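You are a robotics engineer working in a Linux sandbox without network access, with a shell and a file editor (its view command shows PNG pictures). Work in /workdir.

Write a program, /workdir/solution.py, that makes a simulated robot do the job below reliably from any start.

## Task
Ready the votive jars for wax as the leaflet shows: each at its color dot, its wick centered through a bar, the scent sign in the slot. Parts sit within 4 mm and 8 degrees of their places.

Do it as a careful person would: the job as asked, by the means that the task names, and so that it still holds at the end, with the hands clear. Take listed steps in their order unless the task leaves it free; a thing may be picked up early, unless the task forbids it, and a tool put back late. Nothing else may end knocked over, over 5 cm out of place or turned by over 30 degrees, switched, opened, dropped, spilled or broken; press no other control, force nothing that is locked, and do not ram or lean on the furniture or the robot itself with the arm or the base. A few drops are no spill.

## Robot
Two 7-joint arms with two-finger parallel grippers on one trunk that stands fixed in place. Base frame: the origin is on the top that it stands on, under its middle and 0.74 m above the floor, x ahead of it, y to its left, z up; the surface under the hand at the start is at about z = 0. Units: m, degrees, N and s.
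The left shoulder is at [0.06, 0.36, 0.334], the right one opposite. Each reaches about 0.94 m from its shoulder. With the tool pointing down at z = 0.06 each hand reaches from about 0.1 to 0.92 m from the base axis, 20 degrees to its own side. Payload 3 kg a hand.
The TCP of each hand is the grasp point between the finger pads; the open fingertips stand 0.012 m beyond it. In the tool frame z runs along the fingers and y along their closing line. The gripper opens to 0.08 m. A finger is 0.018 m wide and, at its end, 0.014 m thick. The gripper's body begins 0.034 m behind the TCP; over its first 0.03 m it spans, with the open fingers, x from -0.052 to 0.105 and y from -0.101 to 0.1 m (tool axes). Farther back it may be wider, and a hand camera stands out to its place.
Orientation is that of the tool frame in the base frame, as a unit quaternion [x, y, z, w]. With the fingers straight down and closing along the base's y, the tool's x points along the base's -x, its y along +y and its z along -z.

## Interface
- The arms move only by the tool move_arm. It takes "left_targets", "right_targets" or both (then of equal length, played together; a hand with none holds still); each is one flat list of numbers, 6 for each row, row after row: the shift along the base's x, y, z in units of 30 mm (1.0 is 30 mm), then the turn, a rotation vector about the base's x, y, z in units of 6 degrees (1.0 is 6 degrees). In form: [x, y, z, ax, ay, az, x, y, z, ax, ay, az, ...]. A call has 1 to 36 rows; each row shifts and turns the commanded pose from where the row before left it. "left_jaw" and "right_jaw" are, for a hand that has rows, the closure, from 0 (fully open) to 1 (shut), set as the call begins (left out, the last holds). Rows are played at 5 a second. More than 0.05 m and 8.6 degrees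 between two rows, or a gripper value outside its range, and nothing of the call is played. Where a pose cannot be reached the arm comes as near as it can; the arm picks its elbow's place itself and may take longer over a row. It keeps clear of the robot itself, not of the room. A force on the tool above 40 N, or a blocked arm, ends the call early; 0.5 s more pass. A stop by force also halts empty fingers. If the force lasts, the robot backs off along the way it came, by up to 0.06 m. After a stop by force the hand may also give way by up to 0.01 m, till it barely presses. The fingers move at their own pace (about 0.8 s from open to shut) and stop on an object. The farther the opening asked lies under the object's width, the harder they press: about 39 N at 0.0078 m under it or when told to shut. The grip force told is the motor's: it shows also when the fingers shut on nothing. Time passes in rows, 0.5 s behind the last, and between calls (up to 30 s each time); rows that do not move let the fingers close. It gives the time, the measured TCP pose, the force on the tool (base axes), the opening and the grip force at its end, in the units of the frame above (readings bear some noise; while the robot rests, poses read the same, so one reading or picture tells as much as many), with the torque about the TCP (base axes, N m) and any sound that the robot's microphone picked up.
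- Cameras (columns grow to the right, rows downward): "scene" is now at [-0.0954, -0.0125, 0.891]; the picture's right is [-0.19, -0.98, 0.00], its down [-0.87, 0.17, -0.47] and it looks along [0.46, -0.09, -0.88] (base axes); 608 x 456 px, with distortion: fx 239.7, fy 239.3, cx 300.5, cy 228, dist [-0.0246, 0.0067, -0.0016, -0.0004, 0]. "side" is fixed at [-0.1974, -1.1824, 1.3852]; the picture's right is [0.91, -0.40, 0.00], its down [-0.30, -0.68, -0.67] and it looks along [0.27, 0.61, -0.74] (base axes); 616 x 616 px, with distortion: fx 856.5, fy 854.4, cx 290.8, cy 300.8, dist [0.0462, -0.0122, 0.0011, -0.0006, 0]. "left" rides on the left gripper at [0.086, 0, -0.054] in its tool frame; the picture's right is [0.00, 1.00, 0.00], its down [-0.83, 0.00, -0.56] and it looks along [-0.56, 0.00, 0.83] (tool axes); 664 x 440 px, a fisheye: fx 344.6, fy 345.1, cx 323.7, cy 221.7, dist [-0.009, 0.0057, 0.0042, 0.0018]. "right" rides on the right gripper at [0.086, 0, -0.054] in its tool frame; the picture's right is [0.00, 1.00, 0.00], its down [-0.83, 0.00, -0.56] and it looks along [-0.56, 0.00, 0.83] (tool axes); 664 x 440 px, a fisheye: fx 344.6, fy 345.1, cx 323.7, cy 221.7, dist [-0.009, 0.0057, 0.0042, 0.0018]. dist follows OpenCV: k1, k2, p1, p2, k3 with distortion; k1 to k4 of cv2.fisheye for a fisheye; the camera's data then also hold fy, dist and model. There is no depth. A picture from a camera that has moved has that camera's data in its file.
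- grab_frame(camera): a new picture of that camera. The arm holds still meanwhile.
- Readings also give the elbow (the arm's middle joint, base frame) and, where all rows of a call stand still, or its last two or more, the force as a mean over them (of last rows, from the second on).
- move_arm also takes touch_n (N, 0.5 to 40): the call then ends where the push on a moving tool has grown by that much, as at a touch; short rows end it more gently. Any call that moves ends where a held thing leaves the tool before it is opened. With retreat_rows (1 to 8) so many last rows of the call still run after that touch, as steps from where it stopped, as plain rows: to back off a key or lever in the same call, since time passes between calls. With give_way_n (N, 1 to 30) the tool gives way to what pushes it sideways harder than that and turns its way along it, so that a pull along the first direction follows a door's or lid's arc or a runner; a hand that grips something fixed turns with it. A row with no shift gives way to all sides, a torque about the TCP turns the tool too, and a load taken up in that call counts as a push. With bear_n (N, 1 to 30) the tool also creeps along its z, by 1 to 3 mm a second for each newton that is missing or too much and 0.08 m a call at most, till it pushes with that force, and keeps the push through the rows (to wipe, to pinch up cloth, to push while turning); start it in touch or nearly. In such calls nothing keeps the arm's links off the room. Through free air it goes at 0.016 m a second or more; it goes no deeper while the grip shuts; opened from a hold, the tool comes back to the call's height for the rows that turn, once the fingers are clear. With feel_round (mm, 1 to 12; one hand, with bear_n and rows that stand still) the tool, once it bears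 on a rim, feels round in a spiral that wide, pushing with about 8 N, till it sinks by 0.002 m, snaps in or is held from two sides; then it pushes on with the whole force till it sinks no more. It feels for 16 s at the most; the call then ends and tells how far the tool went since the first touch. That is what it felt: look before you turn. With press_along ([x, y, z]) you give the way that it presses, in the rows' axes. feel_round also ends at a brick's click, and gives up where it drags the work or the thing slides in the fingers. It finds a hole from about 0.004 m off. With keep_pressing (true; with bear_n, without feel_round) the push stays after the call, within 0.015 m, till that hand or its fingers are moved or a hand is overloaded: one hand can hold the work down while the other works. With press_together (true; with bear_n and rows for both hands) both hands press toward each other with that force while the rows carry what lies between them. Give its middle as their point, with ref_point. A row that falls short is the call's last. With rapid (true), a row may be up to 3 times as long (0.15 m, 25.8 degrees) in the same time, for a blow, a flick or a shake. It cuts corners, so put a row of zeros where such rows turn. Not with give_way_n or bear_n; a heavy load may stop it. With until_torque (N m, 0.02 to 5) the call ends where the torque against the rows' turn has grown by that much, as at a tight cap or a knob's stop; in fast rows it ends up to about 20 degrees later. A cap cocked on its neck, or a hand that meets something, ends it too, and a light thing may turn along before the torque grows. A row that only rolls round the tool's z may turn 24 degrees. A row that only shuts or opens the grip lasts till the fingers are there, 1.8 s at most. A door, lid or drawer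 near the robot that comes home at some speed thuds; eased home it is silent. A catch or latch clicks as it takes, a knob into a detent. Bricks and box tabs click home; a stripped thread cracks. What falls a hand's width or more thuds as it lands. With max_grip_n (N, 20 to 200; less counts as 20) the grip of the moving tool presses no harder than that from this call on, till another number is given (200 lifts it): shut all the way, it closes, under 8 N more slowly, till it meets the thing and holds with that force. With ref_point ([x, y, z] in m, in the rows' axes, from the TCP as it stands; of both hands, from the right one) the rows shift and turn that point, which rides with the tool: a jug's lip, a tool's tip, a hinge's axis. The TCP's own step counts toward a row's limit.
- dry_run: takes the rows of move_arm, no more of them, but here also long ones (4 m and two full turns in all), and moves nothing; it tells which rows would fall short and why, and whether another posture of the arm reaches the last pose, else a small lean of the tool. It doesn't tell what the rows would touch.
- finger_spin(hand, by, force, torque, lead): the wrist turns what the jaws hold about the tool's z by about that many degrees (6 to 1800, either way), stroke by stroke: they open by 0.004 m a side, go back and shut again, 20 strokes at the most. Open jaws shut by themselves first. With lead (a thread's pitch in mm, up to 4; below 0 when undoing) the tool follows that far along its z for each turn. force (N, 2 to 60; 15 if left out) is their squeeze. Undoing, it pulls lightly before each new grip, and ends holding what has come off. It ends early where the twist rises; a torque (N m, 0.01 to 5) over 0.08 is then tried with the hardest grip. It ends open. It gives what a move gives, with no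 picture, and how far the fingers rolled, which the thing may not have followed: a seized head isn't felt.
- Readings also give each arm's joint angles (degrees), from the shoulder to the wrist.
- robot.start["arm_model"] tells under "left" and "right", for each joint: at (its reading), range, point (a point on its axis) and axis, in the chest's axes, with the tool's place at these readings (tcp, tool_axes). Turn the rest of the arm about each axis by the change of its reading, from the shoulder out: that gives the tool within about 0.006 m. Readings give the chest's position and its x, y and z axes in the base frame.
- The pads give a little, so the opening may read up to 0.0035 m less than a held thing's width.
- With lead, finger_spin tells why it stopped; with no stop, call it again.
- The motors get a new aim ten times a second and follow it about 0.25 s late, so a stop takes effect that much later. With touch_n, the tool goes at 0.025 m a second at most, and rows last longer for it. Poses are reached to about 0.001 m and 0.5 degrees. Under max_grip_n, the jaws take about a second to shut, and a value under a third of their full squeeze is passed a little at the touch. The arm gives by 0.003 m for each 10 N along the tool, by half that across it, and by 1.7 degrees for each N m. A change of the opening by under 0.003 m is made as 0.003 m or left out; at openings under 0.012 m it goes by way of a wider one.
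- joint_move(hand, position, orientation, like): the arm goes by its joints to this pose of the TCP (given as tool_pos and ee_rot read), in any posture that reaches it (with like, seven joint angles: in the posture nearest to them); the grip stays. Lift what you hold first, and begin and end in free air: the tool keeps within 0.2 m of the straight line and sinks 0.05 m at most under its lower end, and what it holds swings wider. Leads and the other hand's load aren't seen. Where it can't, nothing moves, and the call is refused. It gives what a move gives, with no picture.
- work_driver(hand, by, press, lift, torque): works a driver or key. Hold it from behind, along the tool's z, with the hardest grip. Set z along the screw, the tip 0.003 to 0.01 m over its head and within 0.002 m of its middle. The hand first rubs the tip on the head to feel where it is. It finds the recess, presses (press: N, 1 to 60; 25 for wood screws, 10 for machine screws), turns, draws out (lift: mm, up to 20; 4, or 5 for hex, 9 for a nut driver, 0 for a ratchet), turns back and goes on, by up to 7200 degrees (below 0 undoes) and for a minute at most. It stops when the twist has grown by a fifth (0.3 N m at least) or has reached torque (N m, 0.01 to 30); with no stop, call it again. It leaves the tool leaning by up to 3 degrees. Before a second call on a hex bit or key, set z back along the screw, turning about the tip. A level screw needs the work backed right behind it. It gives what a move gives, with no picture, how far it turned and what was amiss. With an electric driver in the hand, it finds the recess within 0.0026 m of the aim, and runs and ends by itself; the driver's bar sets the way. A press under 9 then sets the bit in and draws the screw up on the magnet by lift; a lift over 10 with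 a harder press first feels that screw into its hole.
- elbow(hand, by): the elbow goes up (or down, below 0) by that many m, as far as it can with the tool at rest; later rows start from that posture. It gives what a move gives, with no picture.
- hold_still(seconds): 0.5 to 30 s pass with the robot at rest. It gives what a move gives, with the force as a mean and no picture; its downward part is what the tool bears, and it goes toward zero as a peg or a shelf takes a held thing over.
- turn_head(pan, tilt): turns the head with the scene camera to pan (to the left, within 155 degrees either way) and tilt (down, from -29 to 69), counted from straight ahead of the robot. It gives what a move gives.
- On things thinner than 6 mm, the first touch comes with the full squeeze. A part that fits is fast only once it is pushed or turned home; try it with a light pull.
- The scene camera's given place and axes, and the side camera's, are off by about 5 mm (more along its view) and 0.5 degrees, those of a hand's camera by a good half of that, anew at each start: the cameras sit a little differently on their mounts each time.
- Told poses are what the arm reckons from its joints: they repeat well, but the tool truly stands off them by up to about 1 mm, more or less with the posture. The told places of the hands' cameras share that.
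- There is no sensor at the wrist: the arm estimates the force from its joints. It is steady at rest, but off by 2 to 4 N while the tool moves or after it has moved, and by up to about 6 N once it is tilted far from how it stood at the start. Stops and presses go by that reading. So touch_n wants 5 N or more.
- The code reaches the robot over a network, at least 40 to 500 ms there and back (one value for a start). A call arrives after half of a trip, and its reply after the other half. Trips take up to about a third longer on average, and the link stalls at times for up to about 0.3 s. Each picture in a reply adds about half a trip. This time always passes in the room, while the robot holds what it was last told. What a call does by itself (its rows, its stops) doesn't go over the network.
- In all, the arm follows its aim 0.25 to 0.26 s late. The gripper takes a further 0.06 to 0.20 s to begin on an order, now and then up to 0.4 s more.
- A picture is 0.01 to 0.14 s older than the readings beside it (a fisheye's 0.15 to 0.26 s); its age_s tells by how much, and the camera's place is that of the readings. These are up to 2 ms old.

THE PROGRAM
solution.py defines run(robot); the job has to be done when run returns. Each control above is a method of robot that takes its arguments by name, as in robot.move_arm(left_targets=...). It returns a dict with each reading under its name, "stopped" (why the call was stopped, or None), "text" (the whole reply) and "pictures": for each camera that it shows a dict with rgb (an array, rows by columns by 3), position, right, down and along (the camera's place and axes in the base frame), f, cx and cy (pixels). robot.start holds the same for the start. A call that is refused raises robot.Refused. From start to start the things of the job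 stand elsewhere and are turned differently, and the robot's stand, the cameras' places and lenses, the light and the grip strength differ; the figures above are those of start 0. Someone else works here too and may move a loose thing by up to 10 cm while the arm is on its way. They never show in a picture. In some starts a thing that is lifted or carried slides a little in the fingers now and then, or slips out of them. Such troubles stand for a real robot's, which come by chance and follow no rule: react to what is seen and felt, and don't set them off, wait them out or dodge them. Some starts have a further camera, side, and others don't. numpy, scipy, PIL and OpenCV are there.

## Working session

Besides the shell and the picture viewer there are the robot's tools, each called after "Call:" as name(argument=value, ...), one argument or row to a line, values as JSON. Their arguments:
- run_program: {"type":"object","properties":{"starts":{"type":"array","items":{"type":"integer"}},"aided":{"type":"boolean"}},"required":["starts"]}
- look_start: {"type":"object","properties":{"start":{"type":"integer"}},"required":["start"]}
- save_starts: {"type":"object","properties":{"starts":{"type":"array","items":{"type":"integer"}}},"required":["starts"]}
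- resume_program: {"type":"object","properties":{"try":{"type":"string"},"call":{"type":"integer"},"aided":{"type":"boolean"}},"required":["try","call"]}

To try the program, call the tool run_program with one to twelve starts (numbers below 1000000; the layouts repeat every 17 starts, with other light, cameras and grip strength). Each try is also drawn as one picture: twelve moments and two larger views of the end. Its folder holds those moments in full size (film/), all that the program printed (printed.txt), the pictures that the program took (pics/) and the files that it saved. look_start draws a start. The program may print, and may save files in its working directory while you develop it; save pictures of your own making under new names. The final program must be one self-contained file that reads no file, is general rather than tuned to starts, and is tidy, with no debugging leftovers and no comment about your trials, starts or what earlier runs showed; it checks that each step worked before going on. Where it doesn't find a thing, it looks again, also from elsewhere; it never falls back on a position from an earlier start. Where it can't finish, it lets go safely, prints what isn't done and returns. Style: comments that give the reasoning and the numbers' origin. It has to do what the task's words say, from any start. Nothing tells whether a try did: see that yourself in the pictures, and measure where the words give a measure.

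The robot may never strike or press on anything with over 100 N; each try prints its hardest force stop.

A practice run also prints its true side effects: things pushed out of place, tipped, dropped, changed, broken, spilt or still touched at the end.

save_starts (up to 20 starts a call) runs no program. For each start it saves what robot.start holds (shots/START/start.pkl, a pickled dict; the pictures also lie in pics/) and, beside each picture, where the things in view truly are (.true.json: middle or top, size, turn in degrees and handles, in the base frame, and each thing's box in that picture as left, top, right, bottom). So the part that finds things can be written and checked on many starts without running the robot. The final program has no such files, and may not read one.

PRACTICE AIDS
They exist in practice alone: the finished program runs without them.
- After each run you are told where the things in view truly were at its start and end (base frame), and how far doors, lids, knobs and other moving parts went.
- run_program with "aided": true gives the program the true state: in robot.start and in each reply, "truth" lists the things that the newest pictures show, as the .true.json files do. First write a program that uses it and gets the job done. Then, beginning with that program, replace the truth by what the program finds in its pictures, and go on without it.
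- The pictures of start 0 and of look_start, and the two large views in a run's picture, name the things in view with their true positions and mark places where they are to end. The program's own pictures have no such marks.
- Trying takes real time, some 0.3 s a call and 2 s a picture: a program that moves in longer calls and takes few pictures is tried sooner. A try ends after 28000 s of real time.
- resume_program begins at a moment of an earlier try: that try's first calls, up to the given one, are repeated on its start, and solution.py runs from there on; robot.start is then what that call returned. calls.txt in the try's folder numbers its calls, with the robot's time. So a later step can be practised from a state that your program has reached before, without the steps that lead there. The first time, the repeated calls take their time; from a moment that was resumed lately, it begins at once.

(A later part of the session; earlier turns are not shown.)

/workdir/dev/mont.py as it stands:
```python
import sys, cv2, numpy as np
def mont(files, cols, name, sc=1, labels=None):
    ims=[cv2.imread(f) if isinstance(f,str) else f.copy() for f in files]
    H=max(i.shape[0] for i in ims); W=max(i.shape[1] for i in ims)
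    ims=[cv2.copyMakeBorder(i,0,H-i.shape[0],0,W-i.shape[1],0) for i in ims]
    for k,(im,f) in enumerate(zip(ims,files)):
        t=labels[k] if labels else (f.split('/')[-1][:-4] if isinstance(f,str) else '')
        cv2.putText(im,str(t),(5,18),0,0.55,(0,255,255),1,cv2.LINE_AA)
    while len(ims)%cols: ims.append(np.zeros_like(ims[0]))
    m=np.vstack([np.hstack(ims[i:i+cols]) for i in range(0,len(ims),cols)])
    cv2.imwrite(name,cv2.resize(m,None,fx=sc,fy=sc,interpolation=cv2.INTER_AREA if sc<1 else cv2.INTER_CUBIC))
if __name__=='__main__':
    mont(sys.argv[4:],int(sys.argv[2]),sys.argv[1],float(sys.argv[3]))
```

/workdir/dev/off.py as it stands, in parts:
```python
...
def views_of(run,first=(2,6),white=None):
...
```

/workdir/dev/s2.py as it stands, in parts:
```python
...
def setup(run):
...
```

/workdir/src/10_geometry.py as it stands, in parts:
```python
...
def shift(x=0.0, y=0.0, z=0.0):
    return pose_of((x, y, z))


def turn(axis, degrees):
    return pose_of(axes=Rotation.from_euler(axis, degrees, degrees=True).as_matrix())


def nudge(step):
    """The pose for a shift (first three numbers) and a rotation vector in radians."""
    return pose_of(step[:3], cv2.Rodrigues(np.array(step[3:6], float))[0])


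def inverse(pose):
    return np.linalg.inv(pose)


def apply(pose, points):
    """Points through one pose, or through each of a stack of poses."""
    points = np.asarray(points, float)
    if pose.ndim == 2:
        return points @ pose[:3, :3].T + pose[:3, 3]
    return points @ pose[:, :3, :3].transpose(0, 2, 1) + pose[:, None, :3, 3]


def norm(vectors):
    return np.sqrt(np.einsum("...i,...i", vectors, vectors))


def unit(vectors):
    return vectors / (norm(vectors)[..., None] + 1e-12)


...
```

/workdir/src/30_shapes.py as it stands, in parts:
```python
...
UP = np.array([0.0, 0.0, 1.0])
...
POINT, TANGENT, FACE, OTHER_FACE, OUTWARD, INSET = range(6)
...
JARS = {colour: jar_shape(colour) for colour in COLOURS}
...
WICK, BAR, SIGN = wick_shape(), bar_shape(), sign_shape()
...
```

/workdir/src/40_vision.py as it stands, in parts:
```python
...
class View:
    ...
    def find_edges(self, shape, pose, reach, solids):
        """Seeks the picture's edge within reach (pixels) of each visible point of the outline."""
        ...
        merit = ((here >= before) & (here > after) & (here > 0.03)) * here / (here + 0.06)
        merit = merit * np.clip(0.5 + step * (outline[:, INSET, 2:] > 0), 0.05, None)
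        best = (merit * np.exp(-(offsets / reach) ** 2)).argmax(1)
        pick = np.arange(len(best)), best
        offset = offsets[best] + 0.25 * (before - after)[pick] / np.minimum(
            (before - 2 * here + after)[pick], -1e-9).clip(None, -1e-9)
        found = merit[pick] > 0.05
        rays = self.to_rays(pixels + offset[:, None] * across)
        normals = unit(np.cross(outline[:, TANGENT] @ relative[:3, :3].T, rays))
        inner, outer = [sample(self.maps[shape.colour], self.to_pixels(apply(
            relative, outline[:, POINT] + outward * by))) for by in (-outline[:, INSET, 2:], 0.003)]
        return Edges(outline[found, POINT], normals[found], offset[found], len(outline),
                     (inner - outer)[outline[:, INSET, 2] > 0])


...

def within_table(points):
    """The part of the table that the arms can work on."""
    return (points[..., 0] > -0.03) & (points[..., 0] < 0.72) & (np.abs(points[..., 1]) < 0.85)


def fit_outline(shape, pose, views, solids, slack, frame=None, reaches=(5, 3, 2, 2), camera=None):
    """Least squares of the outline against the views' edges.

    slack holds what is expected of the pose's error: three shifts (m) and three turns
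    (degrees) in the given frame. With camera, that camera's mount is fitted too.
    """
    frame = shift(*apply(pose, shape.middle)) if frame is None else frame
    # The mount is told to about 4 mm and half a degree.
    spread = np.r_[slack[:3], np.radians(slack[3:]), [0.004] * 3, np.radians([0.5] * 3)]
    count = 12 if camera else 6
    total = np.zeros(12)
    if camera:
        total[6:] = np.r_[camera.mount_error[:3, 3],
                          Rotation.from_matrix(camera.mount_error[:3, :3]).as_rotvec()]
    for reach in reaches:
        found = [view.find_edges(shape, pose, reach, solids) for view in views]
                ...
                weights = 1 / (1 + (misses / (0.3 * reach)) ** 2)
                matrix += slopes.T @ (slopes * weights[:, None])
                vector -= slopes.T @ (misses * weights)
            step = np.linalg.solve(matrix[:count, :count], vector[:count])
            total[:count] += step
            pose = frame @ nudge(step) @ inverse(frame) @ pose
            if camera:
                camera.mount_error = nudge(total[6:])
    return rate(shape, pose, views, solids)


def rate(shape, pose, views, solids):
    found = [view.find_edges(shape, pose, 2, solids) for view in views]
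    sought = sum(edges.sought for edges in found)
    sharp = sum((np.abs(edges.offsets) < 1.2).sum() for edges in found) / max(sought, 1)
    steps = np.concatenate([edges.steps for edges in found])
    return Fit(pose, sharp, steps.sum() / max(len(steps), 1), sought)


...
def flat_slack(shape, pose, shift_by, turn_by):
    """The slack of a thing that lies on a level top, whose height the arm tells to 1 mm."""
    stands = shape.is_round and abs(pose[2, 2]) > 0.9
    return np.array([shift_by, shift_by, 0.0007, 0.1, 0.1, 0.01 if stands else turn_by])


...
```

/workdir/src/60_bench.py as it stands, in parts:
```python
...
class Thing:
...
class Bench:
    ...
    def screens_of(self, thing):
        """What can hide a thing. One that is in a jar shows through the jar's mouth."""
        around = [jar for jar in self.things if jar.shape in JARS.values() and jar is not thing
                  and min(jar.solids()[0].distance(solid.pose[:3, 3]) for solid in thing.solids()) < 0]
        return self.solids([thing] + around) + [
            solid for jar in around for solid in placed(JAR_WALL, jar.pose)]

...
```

```bash
cd /workdir; cat src/70_handling.py src/80_job.py dev/spy.py dev/e7.py dev/sum.py dev/logm2.py
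```

```text
# ----------------------------------------------------------------------------
# Taking a thing and putting it down
# ----------------------------------------------------------------------------

FINGER_ROOM = 0.009     # the least by which open fingers are wider than the thing
TOUCH = 9               # N: well over the 2 to 4 N by which the force of a moving arm is off

# A move of a thing to a goal: the arm, its tool's pose where it takes the thing, the width held.
Plan = collections.namedtuple("Plan", "cost thing goal arm pick width")


def free_height(shape, pose, obstacles):
    """How far above a pose a thing is 0.01 m clear of all that it stands in or beside."""
    heights = np.arange(0.01, 0.13, 0.002)
    gaps = clearance(np.array([shift(z=height) @ pose for height in heights]), shape.solids,
                     obstacles, 0.012)
    return heights[gaps < 0.0095].max(initial=0.008) + 0.002


def widest_opening(pose, width, obstacles):
    """Fingers that open wider forgive more, as far as there is room."""
    poses = np.array([pose @ shift(z=-HOVER * share) for share in (0, 0.3, 0.6, 1)])
    tightest = clearance(poses, fingers(width + FINGER_ROOM), obstacles, 0.004).min()
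    for room in (0.022, 0.015):
        if clearance(poses, fingers(width + room), obstacles, 0.004).min() > tightest - 0.0005:
            return width + room
    return width + FINGER_ROOM


def grip_costs(arm, shape, pose, obstacles, wanted=True):
    """For each wanted grip on a thing at a pose: the least cost, and the tool's pose for it."""
    poses = pose @ shape.spins @ np.array([grip.pose for grip in shape.grips])[:, None]
    widths = np.array([grip.width for grip in shape.grips])
    costs = np.full(poses.shape[:2], np.inf)
    rise = free_height(shape, pose, obstacles)
    for width in np.unique(widths):
        index = (widths == width) & wanted
        costs[index] = arm.grade(poses[index].reshape(-1, 4, 4), width + FINGER_ROOM, obstacles,
                                 rise).reshape(-1, len(shape.spins))
    # Other things being equal, the camera stays toward the shoulder, with the wrist unwound.
    outward = unit((pose[:3, 3] - arm.model.shoulder) * (1, 1, 0))
    costs += 0.1 * (1 + poses[:, :, :3, 0] @ outward)
    return costs.min(1), poses[np.arange(len(poses)), costs.argmin(1)]


def between_pads(held, grip):
    """A thing's pose in the tool frame once the pads have squared and centred it."""
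    pitch = heading((held[:3, :3] @ grip[:3, :3])[[2, 0], 2])
    return shift(*apply(held, grip[:3, 3]) * (1, 0, 1)) @ turn("y", pitch) @ inverse(grip)


class Handler:
    def __init__(self, bench):
        self.bench = bench

    def plans(self, things, goals, crowd=()):
        """The ways to move one of these things of a kind to one of the goals, best first.

        The crowd are further solids that may stand round when the thing is taken.
        """
        bench, shape, plans = self.bench, things[0].shape, []
        own_costs = np.array([grip.cost for grip in shape.grips])
        for arm in bench.arms:
            picks = {thing: grip_costs(arm, shape, thing.pose,
                                       [*bench.obstacles(arm, [thing], parked=True), *crowd])
                     for thing in things}
            wanted = np.any([np.isfinite(costs) for costs, _ in picks.values()], 0)
            obstacles = bench.obstacles(arm, things, parked=True)
            # Changing arms takes time, since the other one has to make way.
            extra = own_costs + (0 if bench.other(arm).is_parked else 0.4)
            for goal in goals if wanted.any() else []:
                placing, _ = grip_costs(arm, shape, goal, obstacles, wanted)
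                for thing, (picking, poses) in picks.items():
                    costs = extra + picking + placing
                    plans += [Plan(costs[i], thing, goal, arm, poses[i], shape.grips[i].width)
                              for i in np.argsort(costs)[:2] if np.isfinite(costs[i])]
        return sorted(plans, key=lambda plan: plan.cost)

    def can_take(self, thing):
        return any(np.isfinite(grip_costs(arm, thing.shape, thing.pose, self.bench.obstacles(
            arm, [thing], parked=True))[0]).any() for arm in self.bench.arms)

    def table_goals(self, thing, rests, avoid=()):
        """Poses of a thing at the roomiest places on the table, near ones preferred."""
        bench, goals = self.bench, []
        grid = np.array([(x, y, 0.02) for x in np.arange(0.14, 0.6, 0.02)
                         for y in np.arange(min(bench.known_ys), max(bench.known_ys), 0.02)])
        solids = bench.surroundings([thing])[1:] + [
            solid for arm in bench.arms for solid in arm.model.pedestal]
        room = np.min([solid.distance(grid) for solid in solids], 0)
        merit = np.minimum(room, 0.13) - 0.1 * norm(grid - thing.middle)
        merit[(room < 0.065) | (norm(grid - thing.middle) < 0.04)] = -np.inf
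        for other in avoid:
            merit[norm(grid - other.middle) < 0.2] = -np.inf
        for _ in range(6):
            if np.isinf(merit.max()):
                break
            spot = grid[merit.argmax()]
            merit[norm(grid - spot) < 0.09] = -np.inf
            goals += [shift(*spot[:2]) @ turn("z", yaw) @ shift(*-apply(rest.pose, thing.shape.middle)[:2])
                      @ rest.pose for rest in rests for yaw in range(0, rest.period or 1, 45)]
        return goals

    def move(self, plans):
        """Carries out the first of the plans for which the arm has a way."""
        for plan in plans[:8]:
            note('plan', plan.thing.shape.name, round(plan.cost, 2), plan.arm.hand, states_of(plan.pick)[0], '->', plan.goal[:3, 3])
            try:
                taken = self.take(plan)
            except NoWay as e:
                note('noway', e)
                continue
            if taken:
                self.put(plan.arm, plan.goal)
            return
        raise Trouble("no arm has a way to take the next part")

    def take(self, plan):
        """Takes the thing up. Returns False if it was not as the plan has it."""
        bench, arm, thing = self.bench, plan.arm, plan.thing
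        shape, planned = thing.shape, thing.pose
        grip = inverse(planned) @ plan.pick
        bench.other(arm).park()
        obstacles = bench.obstacles(arm, [thing])
        rise = free_height(shape, planned, obstacles)
        arm.travel(plan.pick @ shift(z=-HOVER), widest_opening(plan.pick, plan.width, obstacles))
        if not arm.reaches(np.array([plan.pick, shift(z=rise) @ plan.pick])):
            raise NoWay(f"the {arm.hand} arm would fall short of the {shape.name}")
        for back in (HOVER, 0):
            view = arm.look()
            seen = bench.refit(thing, [view])
            if not seen:
                bench.lose(thing)
            others = [other for other in bench.on_table() if back and other is not thing]
            distance, angle = shape.error(thing.pose, planned)
            if not (bench.check(others, [view]) and seen) or distance > 0.006 or angle > 8:
                return False
            pick = shape.nearest(thing.pose, planned) @ grip
            if apart(arm.pose, pick @ shift(z=-back))[0] > 0.002:
                arm.slide(pick @ shift(z=-back))
            if back:
                arm.way_out = arm.pose
                if arm.slide(pick, 0.006, touch_n=TOUCH) and apart(arm.pose, pick)[0] > 0.005:
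                    bench.lose(thing)
                    raise Trouble(f"the fingers met something on their way to the {shape.name}")
        # The sign is held far off its middle; the lightest grip is enough for the rest.
        arm.set_fingers(0, max_grip_n=200 if shape is SIGN else 20)
        arm.load, arm.width = thing, plan.width
        arm.grip = between_pads(inverse(arm.pose) @ shape.nearest(thing.pose, planned), grip)
        note('held', arm.grip @ grip, arm.opening)
        if not arm.holds():
            raise Trouble(f"the fingers shut to {1000 * arm.opening:.0f} mm on the {shape.name}")
        arm.way_out = None
        arm.slide(shift(z=rise) @ arm.pose, 0.006)
        self.see_load(arm)
        return True

    def see_load(self, arm, from_side=False):
        """Looks how the thing sits in the fingers; returns the view and how far it has slid."""
        bench, thing = self.bench, arm.load
        thing.pose = arm.pose @ arm.grip
        side = bench.side_view_of_load(arm) if from_side else None
        views = [arm.look()]
        if not arm.holds():
            raise Trouble(f"the {thing.shape.name} slipped out of the fingers")
        if side:
            # The arms disagree by a millimetre or two; the tray in both pictures tells how.
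            side.told = bench.tray_shift(views[0]) @ inverse(bench.tray_shift(side)) @ side.told
            views.append(side)
        shape, expected, solids = thing.shape, arm.pose @ arm.grip, bench.solids([thing])
        # Between the pads a thing can only slide along them and turn about the closing line.
        firm = fit_outline(shape, expected, views, solids,
                           np.array([4e-4, 8e-4, 4e-4, 0.5, 0.5, 0.5]), arm.pose)
        loose = follow(shape, expected, views, solids, [0.004, 8e-4, 0.004, 0.5, 6, 0.5], arm.pose)
        fit = firm if not is_sure(loose) else loose if side else likeliest(firm, loose)
        thing.pose = shape.nearest(fit.pose, expected)
        note('load2' if side else 'load', thing, firm, loose, 'SLID' if fit is loose else '', inverse(arm.pose) @ thing.pose @ inverse(arm.grip), round(arm.opening, 4))
        arm.grip = inverse(arm.pose) @ thing.pose
        return views[0], shape.error(thing.pose, expected)

    def bring_over(self, arm, goal):
        """Carries the load to just above the goal; returns the goal as turned, and the height."""
        shape = arm.load.shape
        obstacles = self.bench.obstacles(arm)
        rise = free_height(shape, goal, obstacles)
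        poses = goal @ shape.spins @ inverse(arm.grip)
        costs = arm.grade(poses, arm.width + FINGER_ROOM, obstacles, rise)
        costs += [apart(pose, arm.pose)[1] / 300 for pose in poses]
        for index in np.argsort(costs)[:min(4, np.isfinite(costs).sum())]:
            try:
                arm.travel(shift(z=rise) @ poses[index])
                return goal @ shape.spins[index], rise
            except NoWay:
                continue
        raise NoWay(f"the {shape.name} can't be brought to its place as it is held")

    def lower(self, arm, tool, rise):
        """Goes down to a pose from just above the entry; returns by how much it stays short."""
        # The joints' friction sets the tool aside by up to 1 mm, alike all the way down.
        # So each short stretch measures it, and the next one makes up for it.
        arm.way_out = shift(z=rise) @ tool
        for height in (rise - 0.004, rise - 0.007, -0.002, -0.007):
            stopped = arm.slide(shift(z=height) @ tool, 0.002, touch_n=TOUCH)
            note('down', np.round((arm.pose - tool)[:3, 3] * 1000, 1), stopped and stopped[:50], arm.reading('wrist_force'))
            if stopped:
                break
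        return (arm.pose - tool)[2, 3]

    def put(self, arm, goal):
        bench, thing = self.bench, arm.load
        # After a miss, it is tried again as seen anew, then 1 mm to each side.
        for attempt, offset in enumerate(((0, 0), (0, 0), (1, 0), (-1, 0), (0, 1), (0, -1))):
            for _ in range(4):
                aim, rise = self.bring_over(arm, goal)
                # The hand's own camera has the sign edge-on, and can't tell how it leans.
                view, (distance, angle) = self.see_load(arm, attempt > 0 or thing.shape is SIGN)
                if distance < 0.003 and angle < 3:
                    break
            if aim[2, 3] > 0.005:
                aim = bench.tray_shift(view) @ aim
            tool = shift(*0.001 * np.array(offset)) @ aim @ inverse(arm.grip)
            short = self.lower(arm, tool, rise)
            # After a touch the hand gives way by up to 4 mm; a rim stops it 10 mm or more short.
            if short < 0.006 or not arm.holds():
                break
            arm.come_out()
        else:
            raise Trouble(f"the {thing.shape.name} stops {1000 * short:.0f} mm above its place")
        if short > 0.001 and arm.holds():
            arm.slide(shift(z=-short) @ arm.pose, 0.002)
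        self.let_go(arm)
        thing.pose = aim
        if not bench.refit(thing, [arm.look()]):
            bench.lose(thing)

    def let_go(self, arm):
        thing, obstacles = arm.load, self.bench.obstacles(arm)
        thing.pose, arm.load = arm.pose @ arm.grip, None
        arm.set_fingers(widest_opening(arm.pose, arm.width, obstacles))
        arm.way_out = arm.pose @ shift(z=-HOVER)
        arm.come_out()


# ----------------------------------------------------------------------------
# The job
# ----------------------------------------------------------------------------

Seat = collections.namedtuple("Seat", "name shape pose stage")


def seats_on(tray, views):
    """The leaflet's steps: jars at their dots, a wick in each, a bar over each, the sign."""
    ys = RECESS_SPACING * np.array([1, 0, -1])
    dots = apply(tray, [(DOT_X, y, TRAY_TOP) for y in ys])
    votes = {colour: sum(view.inside(view.project(dots)) * sample(view.maps[colour], view.project(dots))
                         for view in views) for colour in COLOURS}
    colours = max(itertools.permutations(COLOURS),
                  key=lambda order: sum(votes[colour][i] for i, colour in enumerate(order)))
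    seats = []
    for colour, y in zip(colours, ys):
        jar = tray @ shift(0, y, RECESS_FLOOR)
        seats += [Seat(f"{colour} jar at its dot", JARS[colour], jar, 0),
                  Seat(f"wick in the {colour} jar", WICK, jar @ shift(z=JAR_FLOOR), 1),
                  Seat(f"bar on the {colour} jar", BAR, jar @ shift(z=JAR_HEIGHT - BAR_NOTCH), 2)]
    slot = tray @ shift(SLOT_X, 0, SLOT_FLOOR) @ turn("z", -90)
    return sorted(seats + [Seat("sign in the slot", SIGN, slot, 3)], key=lambda seat: seat.stage)


class Job:
    def __init__(self, robot):
        self.bench = Bench(robot)
        self.handler = Handler(self.bench)
        self.seats, self.foreseen_things = [], []

    def occupant(self, seat):
        for thing in self.bench.all(seat.shape):
            distance, angle = seat.shape.error(thing.pose, seat.pose)
            if distance < 0.003 and angle < 6:
                return thing
        return None

    def open_seats(self):
        return [seat for seat in self.seats if not self.occupant(seat)]

    def loose(self, shape):
        seated = [self.occupant(seat) for seat in self.seats]
        return [thing for thing in self.bench.all(shape) if thing not in seated]

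    def goals(self, shape):
        return [seat.pose for seat in self.open_seats() if seat.shape is shape]

    def later_cost(self, shape, pose):
        """What it will cost to seat a thing from a pose, if it is the last of its stage."""
        goals = self.goals(shape)
        stage = next(seat.stage for seat in self.seats if seat.shape is shape)
        gone = [seat.shape for seat in self.seats if seat.stage <= stage]
        things = [thing for thing in self.bench.things if thing.shape not in gone]
        things += [Thing(seat.shape, seat.pose) for seat in self.seats if seat.stage < stage]
        crowd = [solid for seat in self.seats if seat.stage == stage
                 for solid in placed(seat.shape.solids, seat.pose)]
        with self.bench.imagining(things):
            plans = self.handler.plans([Thing(shape, pose)], goals, crowd)
        return plans[0].cost if plans else np.inf

    def ways_aside(self, thing, avoid=()):
        """Moves to a free place on the table that bring a thing nearer to its seat."""
        shape = thing.shape
        for steps in range(shape.rest_of(thing.pose).steps + 1):
            rests = [rest for rest in shape.rests if rest.steps == steps]
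            plans = self.handler.plans([thing], self.handler.table_goals(thing, rests, avoid))
            if not steps:
                later = {}
                for plan in plans:
                    if len(later) < 5 and id(plan.goal) not in later:
                        later[id(plan.goal)] = self.later_cost(shape, plan.goal)
                plans = [plan._replace(cost=plan.cost + later[id(plan.goal)]) for plan in plans
                         if np.isfinite(later.get(id(plan.goal), np.inf))]
            if plans:
                return sorted(plans, key=lambda plan: plan.cost)
        return []

    def ways_to_free(self, thing):
        """Moves that set a thing aside, or else one of the neighbours that hem it in."""
        bench = self.bench
        neighbours = sorted((other for other in bench.on_table() if other is not thing
                             and norm(other.middle - thing.middle) < 0.2),
                            key=lambda other: norm(other.middle - thing.middle))
        for count in range(len(neighbours) + 1):
            with bench.imagining([each for each in bench.things if each not in neighbours[:count]]):
                is_free = self.handler.can_take(thing)
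            if is_free and not count:
                return self.ways_aside(thing)
            for other in reversed(neighbours[:count] if is_free else []):
                plans = self.ways_aside(other, [thing])
                if plans:
                    return plans
        return []

    def next_plans(self):
        seats = self.open_seats()
        stage = seats[0].stage
        # What the hand could no longer get at beside the filled tray is moved while it can.
        for shape in dict.fromkeys(seat.shape for seat in seats if seat.stage > stage):
            for thing in self.loose(shape):
                if thing not in self.foreseen_things:
                    cost = self.later_cost(shape, thing.pose)
                    note('later', thing.shape.name, thing.middle, round(cost, 2))
                    plans = self.ways_to_free(thing) if cost > 4.5 else []
                    if plans and (plans[0].thing is thing or np.isinf(cost)):
                        return plans
                    self.foreseen_things.append(thing)
        shapes = dict.fromkeys(seat.shape for seat in seats if seat.stage == stage)
        plans = [plan for shape in shapes
                 for plan in self.handler.plans(self.loose(shape), self.goals(shape))]
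        for thing in (thing for shape in shapes for thing in self.loose(shape)):
            plans = plans or self.ways_to_free(thing)
        return sorted(plans, key=lambda plan: plan.cost)

    def recover(self):
        """Empties the hands after a step went wrong."""
        for arm in self.bench.arms:
            thing = arm.load
            if thing and arm.holds():
                arm.come_out()
                for goal in self.handler.table_goals(thing, thing.shape.rests):
                    with contextlib.suppress(NoWay):
                        self.handler.put(arm, goal)
                        break
            elif thing:
                self.handler.let_go(arm)
                self.bench.lose(thing)

    def work(self):
        views = self.bench.survey()
        self.seats = seats_on(self.bench.tray.pose, views)
        troubles = 0
        for _ in range(24):
            try:
                self.recover()
                self.bench.find_lost()
                if not self.open_seats():
                    break
                self.handler.move(self.next_plans())
            except Trouble as trouble:
                note('TROUBLE', trouble)
                troubles += 1
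                if troubles > 1: break
        note('END', [seat.name for seat in self.open_seats()])


import pickle, time
class Spy:
    def __init__(s, robot): s.r=robot; s.start=robot.start; s.log=[]; s.last=robot.start; s.truth=[]; s.tag=''; s.calls=0; s.held=None; s.Refused=robot.Refused
    def watch(s,h):
        arm=JOB.bench.arms[HANDS.index(h)]
        if not arm.load: s.held=None; return
        key=KEYS.get(arm.load.shape.name,arm.load.shape.name.split()[0]); T=[t for t in s.truth if key in t['name']]
        if not T: note('TRUE load not in view'); return
        t=min(T,key=lambda t:norm(arm.pose[:3,3]-t['centre'])); q=apply(inverse(arm.pose),np.array(t['centre']))
        if s.held is not None and norm(q-s.held)>0.0018: note('TRUE slide',key,np.round(arm.pose[:3,:3]@(q-s.held)*1000,1),'tilt',t['tilt'],'at',np.array(t['centre']))
        s.held=q
    def __getattr__(s, name):
        f=getattr(s.r,name)
        def g(**kw):
            r=f(**kw); s.calls+=1
            if name=='grab_frame':
                s.truth=r.get('truth') or []
                s.log.append((s.tag,kw['camera'],r['pictures'][kw['camera']],dict({k:v for k,v in s.last.items() if k not in('pictures','text')},truth=s.truth)))
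                s.watch(kw['camera'])
            elif name!='dry_run': s.last=r
            return r
        return g
KEYS={'wick':'tabbed','bar':'wick bar','sign':'scent sign','oil tin':'tin','wax box':'soy','sign block':'block'}
def true_err(truth,shape,pose):
    key=KEYS.get(shape.name,shape.name.split()[0]); T=[t for t in truth if key in t['name']]
    if not T: return '(no truth)'
    c=apply(pose,(0.0965,0,.133) if shape is LEAFLET else (0,0,0.007) if shape is BAR else shape.middle); t=min(T,key=lambda t:norm(c-t['centre']))
    return f"err{np.round((c-t['centre'])*1000,1)}"+('' if shape.is_round else f" y{wrap(heading(pose[:3,0])-t['yaw'],90):.1f}")+f" t{angle_between(pose[:3,2],UP):.0f}/{t['tilt']}"
SPY=None; NOTES=[]
def fmt(x):
    if isinstance(x,Thing): return x.shape.name+' '+true_err(SPY.truth,x.shape,x.pose)
    if isinstance(x,Fit): return f's{x.sharp:.2f}c{x.colour:.2f}n{x.points}'
    if isinstance(x,np.ndarray) and x.shape==(4,4): return str(np.round(np.r_[x[:3,3]*1000,Rotation.from_matrix(x[:3,:3]).as_rotvec(degrees=True)],1))
    if isinstance(x,np.ndarray): return str(np.round(x,4))
    return str(x)
def note(*a):
    NOTES.append(f"[{SPY.calls} p{len(SPY.log)-1} {SPY.last['clock']:.0f}s cpu{time.process_time():.0f}] "+' '.join(fmt(x) for x in a).replace('  ',' ').replace('  ',' '))
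    SPY.tag=str(a[0])
def run(robot):
    global SPY,JOB
    np.set_printoptions(suppress=True,linewidth=200)
    SPY=Spy(robot); JOB=job=Job(SPY)
    try:
        job.work()
    finally:
        open('notes.txt','w').write('\n'.join(NOTES)+'\n')
        pickle.dump(SPY.log,open('log.pkl','wb'))
# compact summary of run folders
import sys,re,glob
for d in sys.argv[1:]:
    for f in sorted(glob.glob(f'/workdir/runs/{d}*/notes.txt'),key=lambda f:int(re.search(r'start(\d+)',f).group(1))):
        L=open(f).read().splitlines(); print('==',f.split('/')[-2],'plans',sum(' plan ' in l for l in L))
        for l in L:
            bad=any(k in l for k in ('TROUBLE','noway','UNSURE','END','TRUE')) or ('SLID' in l and 'load2' not in l)
            m=re.search(r'err\[([^\]]*)\]',l)
            if m and max(abs(float(x)) for x in m.group(1).split())>3: bad=True
            if bad: print('  ',re.sub(r' cpu\d+','',l)[:150])
import sys,pickle
from mont import mont
ims=[];lab=[]
for a in sys.argv[3:]:
    run,ids=a.split(':'); L=pickle.load(open(f'/workdir/runs/{run}/log.pkl','rb'))
    for i in map(int,ids.split(',')): ims.append(L[i][2]['rgb'][:,:,::-1].copy()); lab.append(f'{run[4:]} {i} {L[i][1]}')
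mont(ims,int(sys.argv[1]),'/workdir/v/m.png',float(sys.argv[2]),lab)
```

```bash
cd /workdir; ls runs; sed 's/ cpu[0-9]*//' runs/013_start3/notes.txt | cut -c1-190 | grep -v "^.*down" | head -90; cat dev/off.py dev/s2.py; cat runs/013_start3/printed.txt | tail -30
```

```text
002_start10
003_start5
004_start4
005_start3
006_start13
007_start0
008_start1
008_start10
008_start11
008_start12
008_start13
008_start14
008_start5
008_start7
008_start9
009_start0
009_start14
010_start2
011_start2
012_start2
012_start3
012_start4
013_start0
013_start10
013_start2
013_start3
013_start4
[72 p15 79s] later wick [ 0.2656 -0.1719 0.0453] 0.2
[72 p15 79s] later wick [ 0.2623 -0.235 0.045 ] 0.18
[72 p15 79s] later wick [ 0.2086 -0.3006 0.0445] 0.48
[72 p15 79s] later bar [ 0.4667 -0.412 0.0103] 1.59
[72 p15 79s] later bar [ 0.3536 -0.3088 0.0099] 0.72
[72 p15 79s] later bar [ 0.3474 -0.2257 0.0098] 1.09
[72 p15 79s] later sign [ 0.4581 -0.2921 0.0383] 2.39
[72 p15 79s] plan green jar 0.07 left [ 0.534 0.2455 0.0514 -15.0151 14.9247 0.0814] -> [ 0.3492 -0.0193 0.01 ]
[77 p16 115s] refit green jar err[-0.2 0.8 0.5] t0/0 s0.91c0.68n115 
[80 p17 119s] refit green jar err[-0.2 1. 0.4] t0/0 s0.97c0.67n112 
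[81 p17 123s] held [-0.4 0. 0.1 -0. -0.1 0. ] 0.0529
[84 p18 125s] load green jar err[0.3 0.9 0.1] t0/0 s0.99c0.67n110 s0.98c0.67n110 [ 0. 0.8 0. 0.1 -0.1 0. ] 0.0529
[88 p19 130s] load green jar err[-0.1 0.8 0.8] t1/0 s0.94c0.49n109 s0.94c0.49n109 [ 0. 0. -0.1 -0. -0.1 -0. ] 0.0529
[88 p19 130s] tray s1.00c1.00n85 [0.2 0.1 0.2]
[95 p20 140s] refit green jar err[0.2 1.4 0.3] t0/0 s0.93c0.60n101 
[95 p20 140s] plan blue jar 0.1 left [ 0.438 0.3261 0.0511 -0.0159 14.9189 0.0036] -> [ 0.3491 -0.1193 0.01 ]
[100 p21 145s] refit blue jar err[0.4 1.1 0.5] t0/0 s0.96c0.64n114 
[103 p22 149s] refit blue jar err[0.6 1.5 0.5] t0/0 s0.97c0.63n114 
[104 p22 153s] held [-0.2 -0. -0.1 -0. 0.2 -0. ] 0.0525
[107 p23 155s] load blue jar err[0.6 0.9 0.1] t0/0 s0.97c0.59n106 s0.97c0.60n108 [ 0.3 0.9 0.2 0.1 -0. 0. ] 0.0525
[111 p24 163s] load blue jar err[0.1 1. 0.8] t0/0 s0.97c0.26n104 s0.97c0.26n104 [ 0.1 0. -0.1 -0. -0.1 -0. ] 0.0525
[111 p24 163s] tray s1.00c0.94n80 [0.3 0.2 0.1]
[119 p25 173s] refit blue jar err[0.3 0.7 0.3] t0/0 s0.97c0.50n102 
[119 p25 173s] plan amber jar 0.54 right [ 0.1987 0.2331 0.0482 -0.0107 14.9067 0.0122] -> [0.3492 0.0807 0.01 ]
[126 p26 186s] refit amber jar err[-0.1 0.5 -0.1] t0/0 s0.48c0.74n116 s0.96c0.75n117 
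[130 p27 190s] refit amber jar err[0. 0.4 0.2] t0/0 s0.97c0.67n108 
[131 p27 194s] held [-0.7 0. -0.5 -0. 0.3 0. ] 0.0536
[134 p28 196s] load amber jar err[-0.7 1.2 0.5] t0/0 s0.97c0.65n104 s0.97c0.65n104 [ 0. 0.7 -0.1 0. -0.1 0. ] 0.0536
[138 p29 201s] load amber jar err[-0.3 0.6 0.8] t0/0 s0.95c0.13n104 s0.95c0.13n104 [ 0.1 -0. -0. 0. 0. 0. ] 0.0536
[138 p29 201s] tray s0.99c0.98n68 [-0.2 -0.3 0. ]
[145 p30 210s] refit amber jar err[0.1 0.4 0.3] t0/0 s0.97c0.19n104 
[145 p30 210s] plan wick 0.58 left [ 0.2622 -0.235 0.081 -75.0047 0.0213 -0.2337] -> [ 0.3491 -0.1193 0.018 ]
[152 p31 226s] refit wick err[ 0.2 0.6 -0.2] t0/0 s0.92c0.70n64 
[152 p31 226s] refit sign err[0.3 0.7 0.1] y0.0 t0/0 s1.00c0.99n42 
[152 p31 226s] refit bar err[-0.2 1.2 0.7] y-0.2 t0/0 s0.93c0.60n61 
[152 p31 226s] refit bar err[-0.3 1. 0.7] y0.0 t0/0 s0.94c0.79n70 
[152 p31 226s] refit wick err[-0.9 -0.5 -0.7] t0/0 s0.79c0.26n63 
[155 p32 230s] refit wick err[ 0.4 0.1 -0.4] t0/0 s0.84c0.43n63 
[156 p32 234s] held [0.4 0. 1.2 0. 0. 0. ] 0.003
[159 p33 236s] load wick err[0.4 1. 0.4] t0/0 s0.86c0.55n51 s0.86c0.55n51 [-0.2 0.6 -0.3 -0.1 -0.2 0. ] 0.003
[163 p34 240s] load wick err[-0.3 0.7 0.4] t1/1 s0.84c0.25n51 s0.85c0.24n53 [ 0.1 0.2 0. 0.2 -0. 0. ] 0.003
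[163 p34 240s] tray s1.00c1.00n89 [0. 0.1 0.2]
[171 p35 255s] refit wick err[-0. 1.3 -0.2] t0/0 s0.87c0.11n39 
[171 p35 255s] plan wick 0.2 left [ 0.2655 -0.1718 0.0813 -74.9734 14.8992 -0.0705] -> [0.3492 0.0807 0.018 ]
[176 p36 261s] refit wick err[0.1 0.8 0.2] t0/0 s0.96c0.83n46 
[176 p36 261s] refit bar err[-0.4 0.7 0.7] y-0.1 t0/0 s0.96c0.64n55 
[179 p37 265s] refit wick err[ 0.6 0.4 -0.2] t0/0 s0.86c0.45n63 
[180 p37 268s] held [ 0.9 0. 0.4 -0. 0.2 -0. ] 0.003
[183 p38 270s] load wick err[ 0.4 1.4 -0.5] t1/0 s0.90c0.63n48 s0.96c0.60n48 [ 0. 0.6 0.1 -0.1 -0.6 -0. ] 0.003
[187 p39 277s] load wick err[ 0.1 1.1 -0.2] t0/1 s0.81c-0.00n48 s0.90c-0.04n49 [ 0.1 0. -0. 0.1 -0. 0. ] 0.003
[187 p39 277s] tray s1.00c0.98n85 [-0.1 -0.3 0.2]
[195 p40 292s] refit wick err[-0.3 1.2 0.1] t0/0 s1.00c0.29n25 
[195 p40 292s] plan wick 0.64 left [ 0.2092 -0.3005 0.0803 179.9396 -30.1103 -0.0756] -> [ 0.3492 -0.0193 0.018 ]
[200 p41 299s] refit wick err[-1.1 -0.1 -0.2] t0/0 s0.90c0.50n62 
[204 p42 304s] refit wick err[-1.4 -0.1 -0.2] t0/0 s0.81c0.13n63 
[206 p42 308s] held [ 0.7 0. -0.7 -0. -0.1 0. ] 0.003
[209 p43 310s] load wick err[-0.8 0.7 -0.1] t0/0 s0.81c0.35n52 s0.77c0.48n52 [-0. 0.7 -0. -0. 0. 0. ] 0.003
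[213 p44 315s] load wick err[-0.8 0.2 -0.2] t0/0 s0.81c0.44n52 s0.83c0.44n52 [-0.1 0.1 -0.1 -0. 0.1 0. ] 0.003
[213 p44 315s] tray s1.00c0.90n38 [ 0.3 -0.2 0.1]
[220 p45 329s] refit wick err[ 0.3 0.5 -0.2] t0/0 s1.00c0.91n24 
[220 p45 329s] plan bar 0.71 left [ 0.3539 -0.3078 0.0222 12.7534 0.0913 -0.0258] -> [ 0.3491 -0.1193 0.068 ]
[225 p46 338s] refit bar err[-0.3 0.4 0.9] y0.2 t0/0 s1.00c0.97n66 
[225 p46 338s] refit bar err[-0.8 1.4 0.9] y0.1 t0/0 s0.95c0.81n64 
[225 p46 338s] refit bar err[-0.4 0.3 0.8] y0.0 t0/0 s1.00c0.84n69 
[228 p47 342s] refit bar err[-0.5 0.3 1. ] y0.2 t0/0 s1.00c0.89n66 
[229 p47 345s] held [ 0.1 -0. 0.7 -0. -0.2 -0. ] 0.0178
[232 p48 347s] load bar err[0.1 0.2 0.8] y-0.1 t0/0 s1.00c0.82n51 s1.00c0.82n51 [ 0. 0.8 0.1 -0. 0.2 -0.1] 0.0178
[236 p49 352s] load bar err[-0.8 1.1 0.2] y0.4 t1/1 s0.96c0.89n51 s0.98c0.89n51 [-0.1 0. 0.1 0.1 -0.1 -0.1] 0.0178
[236 p49 352s] tray s1.00c0.94n123 [-0.1 -0.1 0.2]
[243 p50 364s] refit bar err[-0.1 1.2 0.6] y0.2 t0/0 s0.92c0.97n62 
[243 p50 364s] plan bar 1.1 left [ 0.3113 -0.2382 0.019 -160.9655 15.0111 0.0275] -> [0.3492 0.0807 0.068 ]
[248 p51 372s] refit bar err[0.3 0.1 0.8] y0.0 t0/0 s1.00c1.00n58 
[251 p52 376s] refit bar err[0.1 0.2 1.1] y0.0 t0/0 s0.97c0.99n58 
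[252 p52 380s] held [ 1.4 0. -0.3 -0. 0.1 -0. ] 0.0174
[255 p53 382s] load bar err[-0.6 0.6 0.9] y-0.5 t0/0 s0.90c0.96n52 s0.90c0.96n52 [-0.4 0.8 0. 0.1 0. -0.4] 0.0174
[259 p54 390s] TRUE slide wick bar [ 1.1 -0.5 -2.9] tilt 4 at [0.35 0.079 0.117]
[259 p54 390s] load bar err[-0.3 0.9 0.5] y-0.1 t4/4 s0.53c0.96n51 s0.92c0.96n52 SLID [ 0.4 0. 0.5 -0. -4.2 0.2] 0.0174
[263 p55 393s] load bar err[0.5 0.8 0.4] y-0.1 t0/0 s0.87c0.96n52 s0.90c0.96n52 [-0.1 0. 0. 0. 0.2 0. ] 0.0174
[263 p55 393s] tray s1.00c1.00n155 [-0. 0.1 -0.1]
[271 p56 406s] refit bar err[-0.3 0.6 0.4] y-0.0 t0/0 s0.98c0.96n54 
[271 p56 406s] plan bar 1.66 right [ 0.4943 -0.4159 0.0192 -8.9108 14.8525 0.1688] -> [ 0.3492 -0.0193 0.068 ]
[278 p57 415s] refit bar err[-0.5 1.3 0.9] y0.1 t0/0 s1.00c1.00n58 
[281 p58 419s] refit bar err[-0.4 1.3 0.5] y0.1 t0/0 s1.00c1.00n58 
[282 p58 422s] held [ 0.9 -0. 0.2 -0. 0. 0. ] 0.0174
[285 p59 424s] load bar err[-0.1 0.3 0.6] y0.1 t1/0 s0.96c0.97n46 s0.91c0.97n46 [-0.3 0.6 -0.1 0. 0.3 -0.3] 0.0174
[289 p60 432s] load bar err[0. 0.9 0.4] y0.1 t0/0 s0.89c0.95n46 s0.89c0.96n46 [-0.1 0.1 0. 0. 0.1 -0. ] 0.0174
[289 p60 432s] tray s1.00c0.99n127 [-0.4 -0.2 0. ]
[296 p61 444s] refit bar err[-0.4 0.5 -0.2] y-0.1 t0/0 s0.96c0.99n56 
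[296 p61 444s] plan sign 2.06 right [ 0.4473 -0.2612 0.0719 109.9965 15.0275 0.1495] -> [ 0.4075 -0.0193 0.008 ]
[301 p62 449s] refit sign err[-0.1 -0.1 -0.1] y-0.2 t0/0 s1.00c1.00n44 
# offline harness: loads the program's source and turns logs into Views
import glob, pickle, time, sys
exec(''.join(open(f).read() for f in sorted(glob.glob('/workdir/src/*.py'))))
from mont import mont
np.set_printoptions(precision=3,suppress=True,linewidth=200)
START=pickle.load(open('/workdir/shots/0/start.pkl','rb'))
MODELS={h:ArmModel(START['arm_model'][h],START['chest position']) for h in HANDS}
def tool_of(r,h): return pose_of(r[h+'_tool_pos'],Rotation.from_quat(r[h+'_ee_rot']).as_matrix())
def views_of(run,first=(2,6),white=None):
    L=pickle.load(open(f'/workdir/runs/{run}/log.pkl','rb')); cams={h:Camera() for h in HANDS}; out=[None]*len(L)
    if white is not None:
        for c in cams.values(): c.white=np.array(white,np.float32)
    for i in list(first)+[i for i in range(len(L)) if i not in first]:
        tag,h,p,r=L[i]
        if h not in HANDS: continue
        o=HANDS[1-HANDS.index(h)]
        sc=placed(HAND_BODY[:3]+fingers(r[h+'_opening']),tool_of(r,h),0.002)+MODELS[o].links(r[o+'_joint angles'])+placed(HAND_BODY+fingers(r[o+'_opening']),tool_of(r,o),0.002)+MODELS[h].links(r[h+'_joint angles'])[:7]+placed(MODELS[h].pedestal+MODELS[o].pedestal+HEAD_POST,np.eye(4),0.006)
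        v=View(p,cams[h],sc); v.r=r; v.hand=h; v.tag=tag; out[i]=v
    return out,cams
def draw(v,things,solids=(),img=None,sc=1):
    im=cv2.resize(v.picture['rgb'][:,:,::-1].copy(),None,fx=sc,fy=sc,interpolation=cv2.INTER_CUBIC) if img is None else img
    for shape,pose in things:
        _,e,_=silhouette(shape.outline,(inverse(pose)@v.pose)[None,:3,3]); P=apply(pose,shape.outline[e,POINT])
        hid=v.hidden(P,v.screens+list(solids)+placed(shape.solids,pose,-0.0006))
        for (x,y),h in zip(v.project(P),hid):
            x,y=int(round((x+.5)*sc-.5)),int(round((y+.5)*sc-.5))
            if 0<=x<im.shape[1] and 0<=y<im.shape[0]: cv2.circle(im,(x,y),1 if sc>1 else 0,(255,0,0) if h else (255,0,255),-1)
    return im
def classes(v):
    pal=dict(amber=(0,128,255),green=(0,255,0),blue=(255,0,0),tan=(0,255,255),pale=(255,255,255),dark=(255,0,255))
    im=sum(v.maps[k][...,None]*np.array(c) for k,c in pal.items())
    fr=cv2.resize(v.free.astype(np.float32),None,fx=4,fy=4)[:440,:664,None]
    return np.clip(im*(0.4+0.6*fr)+30*(1-fr),0,255).astype(np.uint8)
from off import *
exec(open('spy.py').read())
def truth_of(vs):
    T={}
    for v in vs:
        for t in v.r['truth']: T[(t['name'],tuple(t['centre']))]=t
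    return list(T.values())
def setup(run):
    newer=int(run[:3])>12
    new=not run.startswith('008') and not run.startswith('007')
    vs,cams=views_of(run,first=(0,8) if newer else (0,7) if new else (2,6)); vs=vs[:16 if newer else 14]; T=truth_of(vs)
    b=Bench.__new__(Bench); b.things=[]; b.known_ys=[]; b.shut_off=[]
    tray=max([f for v in (vs[:3]) for f in search(TRAY,[v],[])],key=evidence); pose=tray.pose
    for h in HANDS[::-1]:
        mine=[v for v in vs if v.hand==h]
        pose=fit_outline(TRAY,pose,mine,[],np.array([.01,.01,.0003,.05,.05,3]),reaches=(10,7,4,3,2,2),camera=cams[h]).pose
    b.tray=Thing(TRAY,shift(*pose[:2,3])@turn('z',heading(pose[:3,0]))); b.things.append(b.tray)
    use=[vs[i] for i in ((0,1,2,3,8,9,10,11) if newer else (0,1,2,7,8,9) if new else (1,2,5,6))]
    b.find_leaflet(use)
    for l in b.all(LEAFLET): l.pose=fit_outline(LEAFLET,l.pose,vs,b.tray.solids(),flat_slack(LEAFLET,l.pose,.01,2)).pose
    return b,vs,use,T
if __name__=='__main__':
  for run in sys.argv[1:]:
    b,vs,use,T=setup(run)
    b.add_missing(use,[(WAX_BOX,1),(TIN,1)]+STOCK[:-1])
    print(run,'; '.join(f"{t.shape.name} {true_err(T,t.shape,t.pose)}" for t in b.things[1:4]))
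    for name,V in (('over',use),):
        t0=time.time()
        for f in search(WICK,V,b.solids(),5):
            per=[rate(WICK,f.pose,[v],b.solids()) for v in V]
            print('  ',name,true_err(T,WICK,f.pose),f.pose[:2,3],f's{f.sharp:.2f} c{f.colour:.2f} n{f.points} e{evidence(f):.0f}',' '.join(f'{p.sharp:.1f}/{p.colour:.1f}' for p in per if p.points>8))
        print('   time',round(time.time()-t0,1))
```

```bash
cd /workdir; cp -r src src_v2; python3 - <<'E'
import re
p='src/40_vision.py'; s=open(p).read()
s=s.replace('''        normals = unit(np.cross(outline[:, TANGENT] @ relative[:3, :3].T, rays))
''','''        normals = unit(np.cross(outline[:, TANGENT] @ relative[:3, :3].T, rays))
        normals *= np.sign((normals @ relative[:3, :3] * outward).sum(1))[:, None]
''')
old=s[s.index("    # The mount is told to about 4 mm and half a degree."):s.index("    return rate(shape, pose, views, solids)\n")]
new='''    # After the pose come the pixels by which blur and glare make the thing look larger all
    # round, and the mount, which is told to about 4 mm and half a degree.
    spread = np.r_[slack[:3], np.radians(slack[3:]), BIAS, [0.004] * 3, np.radians([0.5] * 3)]
    count = 13 if camera else 7
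    total = np.zeros(13)
    if camera:
        total[7:] = np.r_[camera.mount_error[:3, 3],
                          Rotation.from_matrix(camera.mount_error[:3, :3]).as_rotvec()]
    for reach in reaches:
        found = [view.find_edges(shape, pose, reach, solids) for view in views]
        for _ in range(3):
            matrix, vector = np.diag(spread ** -2.0), -total / spread ** 2
            for view, edges in zip(views, found):
                local = apply(inverse(view.pose) @ pose, edges.points)
                normals = edges.normals * (view.focal[0] / norm(local))[:, None]
                misses = (normals * local).sum(1) + total[6]
                to_frame = inverse(frame) @ view.pose
                turned = normals @ to_frame[:3, :3].T
                slopes = np.c_[turned, np.cross(apply(to_frame, local), turned),
                               np.ones(len(local)), -normals, -np.cross(local, normals)]
                slopes[:, 7:] *= view.camera is camera
                # Neighbouring edge points err together, so each counts as good to a pixel.
                weights = 1 / (1 + (misses / (0.3 * reach)) ** 2)
                matrix += slopes.T @ (slopes * weights[:, None])
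                vector -= slopes.T @ (misses * weights)
            step = np.linalg.solve(matrix[:count, :count], vector[:count])
            total[:count] += step
            pose = frame @ nudge(step) @ inverse(frame) @ pose
            if camera:
                camera.mount_error = nudge(total[7:])
    LASTB[:]=[total[6]]
'''
s=s.replace(old,new)
s=s.replace("def within_table(points):","BIAS=0.5; LASTB=[0]\ndef within_table(points):")
open(p,'w').write(s)
E
cat > dev/b1.py <<'E'
from s2 import *
import off
SH={'tabbed':WICK,'wick bar':BAR,'scent sign':SIGN,'amber':JARS['amber'],'green':JARS['green'],'blue':JARS['blue']}
def true_things(T):
    out=[]
    for t in T:
        for k,s in SH.items():
            if k in t['name'] and t['tilt']<2 and 'dot' not in t['name']:
                h={WICK:.045,BAR:.007,SIGN:.03}.get(s,.031)
                out.append(Thing(s,shift(*t['centre'])@turn('z',t['yaw'])@shift(z=-h)))
    return out
if __name__=='__main__':
  res={}
  for run in sys.argv[1:]:
   for B in (1e-4,0.5):
    off.BIAS=B
    b,vs,use,T=setup(run)
    cams={v.hand:v.camera for v in vs}
    allv,_=views_of(run,first=(0,8))
    rng=np.random.default_rng(0)
    for v in allv[16:]:
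        v.camera=cams[v.hand]; th=true_things(v.r['truth']); b.things=b.things[:2]+th
        for t in th:
            if t.pose[2,3]>0.002 or norm(t.middle-v.pose[:3,3])>0.25: continue
            f=fit_outline(t.shape,t.pose,[v],b.screens_of(t),flat_slack(t.shape,t.pose,0.0015,1.5),reaches=(6,4,3,2))
            if f.points>30 and f.sharp>.6:
                e=(f.pose-t.pose)[:3,3]*1000; r=unit((t.middle-v.pose[:3,3])*(1,1,0))
                res.setdefault((t.shape.name.split()[-1],B),[]).append([e@r,e@np.cross(UP,r),e[2],off.LASTB[0],f.sharp])
  for k in sorted(res): a=np.array(res[k]); print(k,len(a),'mean',a.mean(0),'sd',a.std(0),'max',np.abs(a).max(0))
E
cd dev; python3 -c "
import pickle;L=pickle.load(open('../runs/013_start3/log.pkl','rb'));print(L[20][3]['truth'][:3])"; time python3 b1.py 013_start0 013_start2 013_start3 013_start4 013_start10
```

```text
[{'name': 'amber votive jar', 'centre': [0.2, 0.231, 0.031], 'size': [0.054, 0.054, 0.062], 'yaw': 97.0, 'tilt': 0, 'foot_top_z': [0.0, 0.062]}, {'name': 'tabbed wick', 'centre': [0.266, -0.172, 0.045], 'size': [0.02, 0.02, 0.09], 'yaw': -83.0, 'tilt': 0, 'foot_top_z': [0.0, 0.09]}, {'name': 'wick bar', 'centre': [0.348, -0.226, 0.007], 'size': [0.084, 0.018, 0.014], 'yaw': 19.0, 'tilt': 0, 'foot_top_z': [0.0, 0.014]}]
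('bar', 0.0001) 82 mean [0.13  0.281 0.717 0.    0.982] sd [0.623 0.622 0.414 0.    0.026] max [2.21  1.454 1.905 0.    1.   ]
('bar', 0.5) 82 mean [0.176 0.324 0.46  0.171 0.981] sd [0.642 0.608 0.293 0.084 0.026] max [2.233 1.481 1.431 0.341 1.   ]
('jar', 0.0001) 41 mean [ 0.415  0.077  0.67  -0.     0.958] sd [0.852 0.961 0.712 0.    0.023] max [2.3   1.661 2.21  0.    1.   ]
('jar', 0.5) 41 mean [ 0.305  0.096  0.671 -0.035  0.961] sd [0.887 0.953 0.612 0.072 0.022] max [2.248 1.626 2.049 0.32  1.   ]
('wick', 0.0001) 78 mean [ 0.532  0.07  -0.005  0.     0.867] sd [0.67  0.671 0.2   0.    0.074] max [2.362 1.852 0.594 0.    1.   ]
('wick', 0.5) 78 mean [ 0.534  0.046 -0.092  0.095  0.869] sd [0.642 0.699 0.231 0.173 0.068] max [2.214 1.957 0.648 0.563 1.   ]
real	2m0.459s
user	3m31.461s
sys	0m4.852s
```

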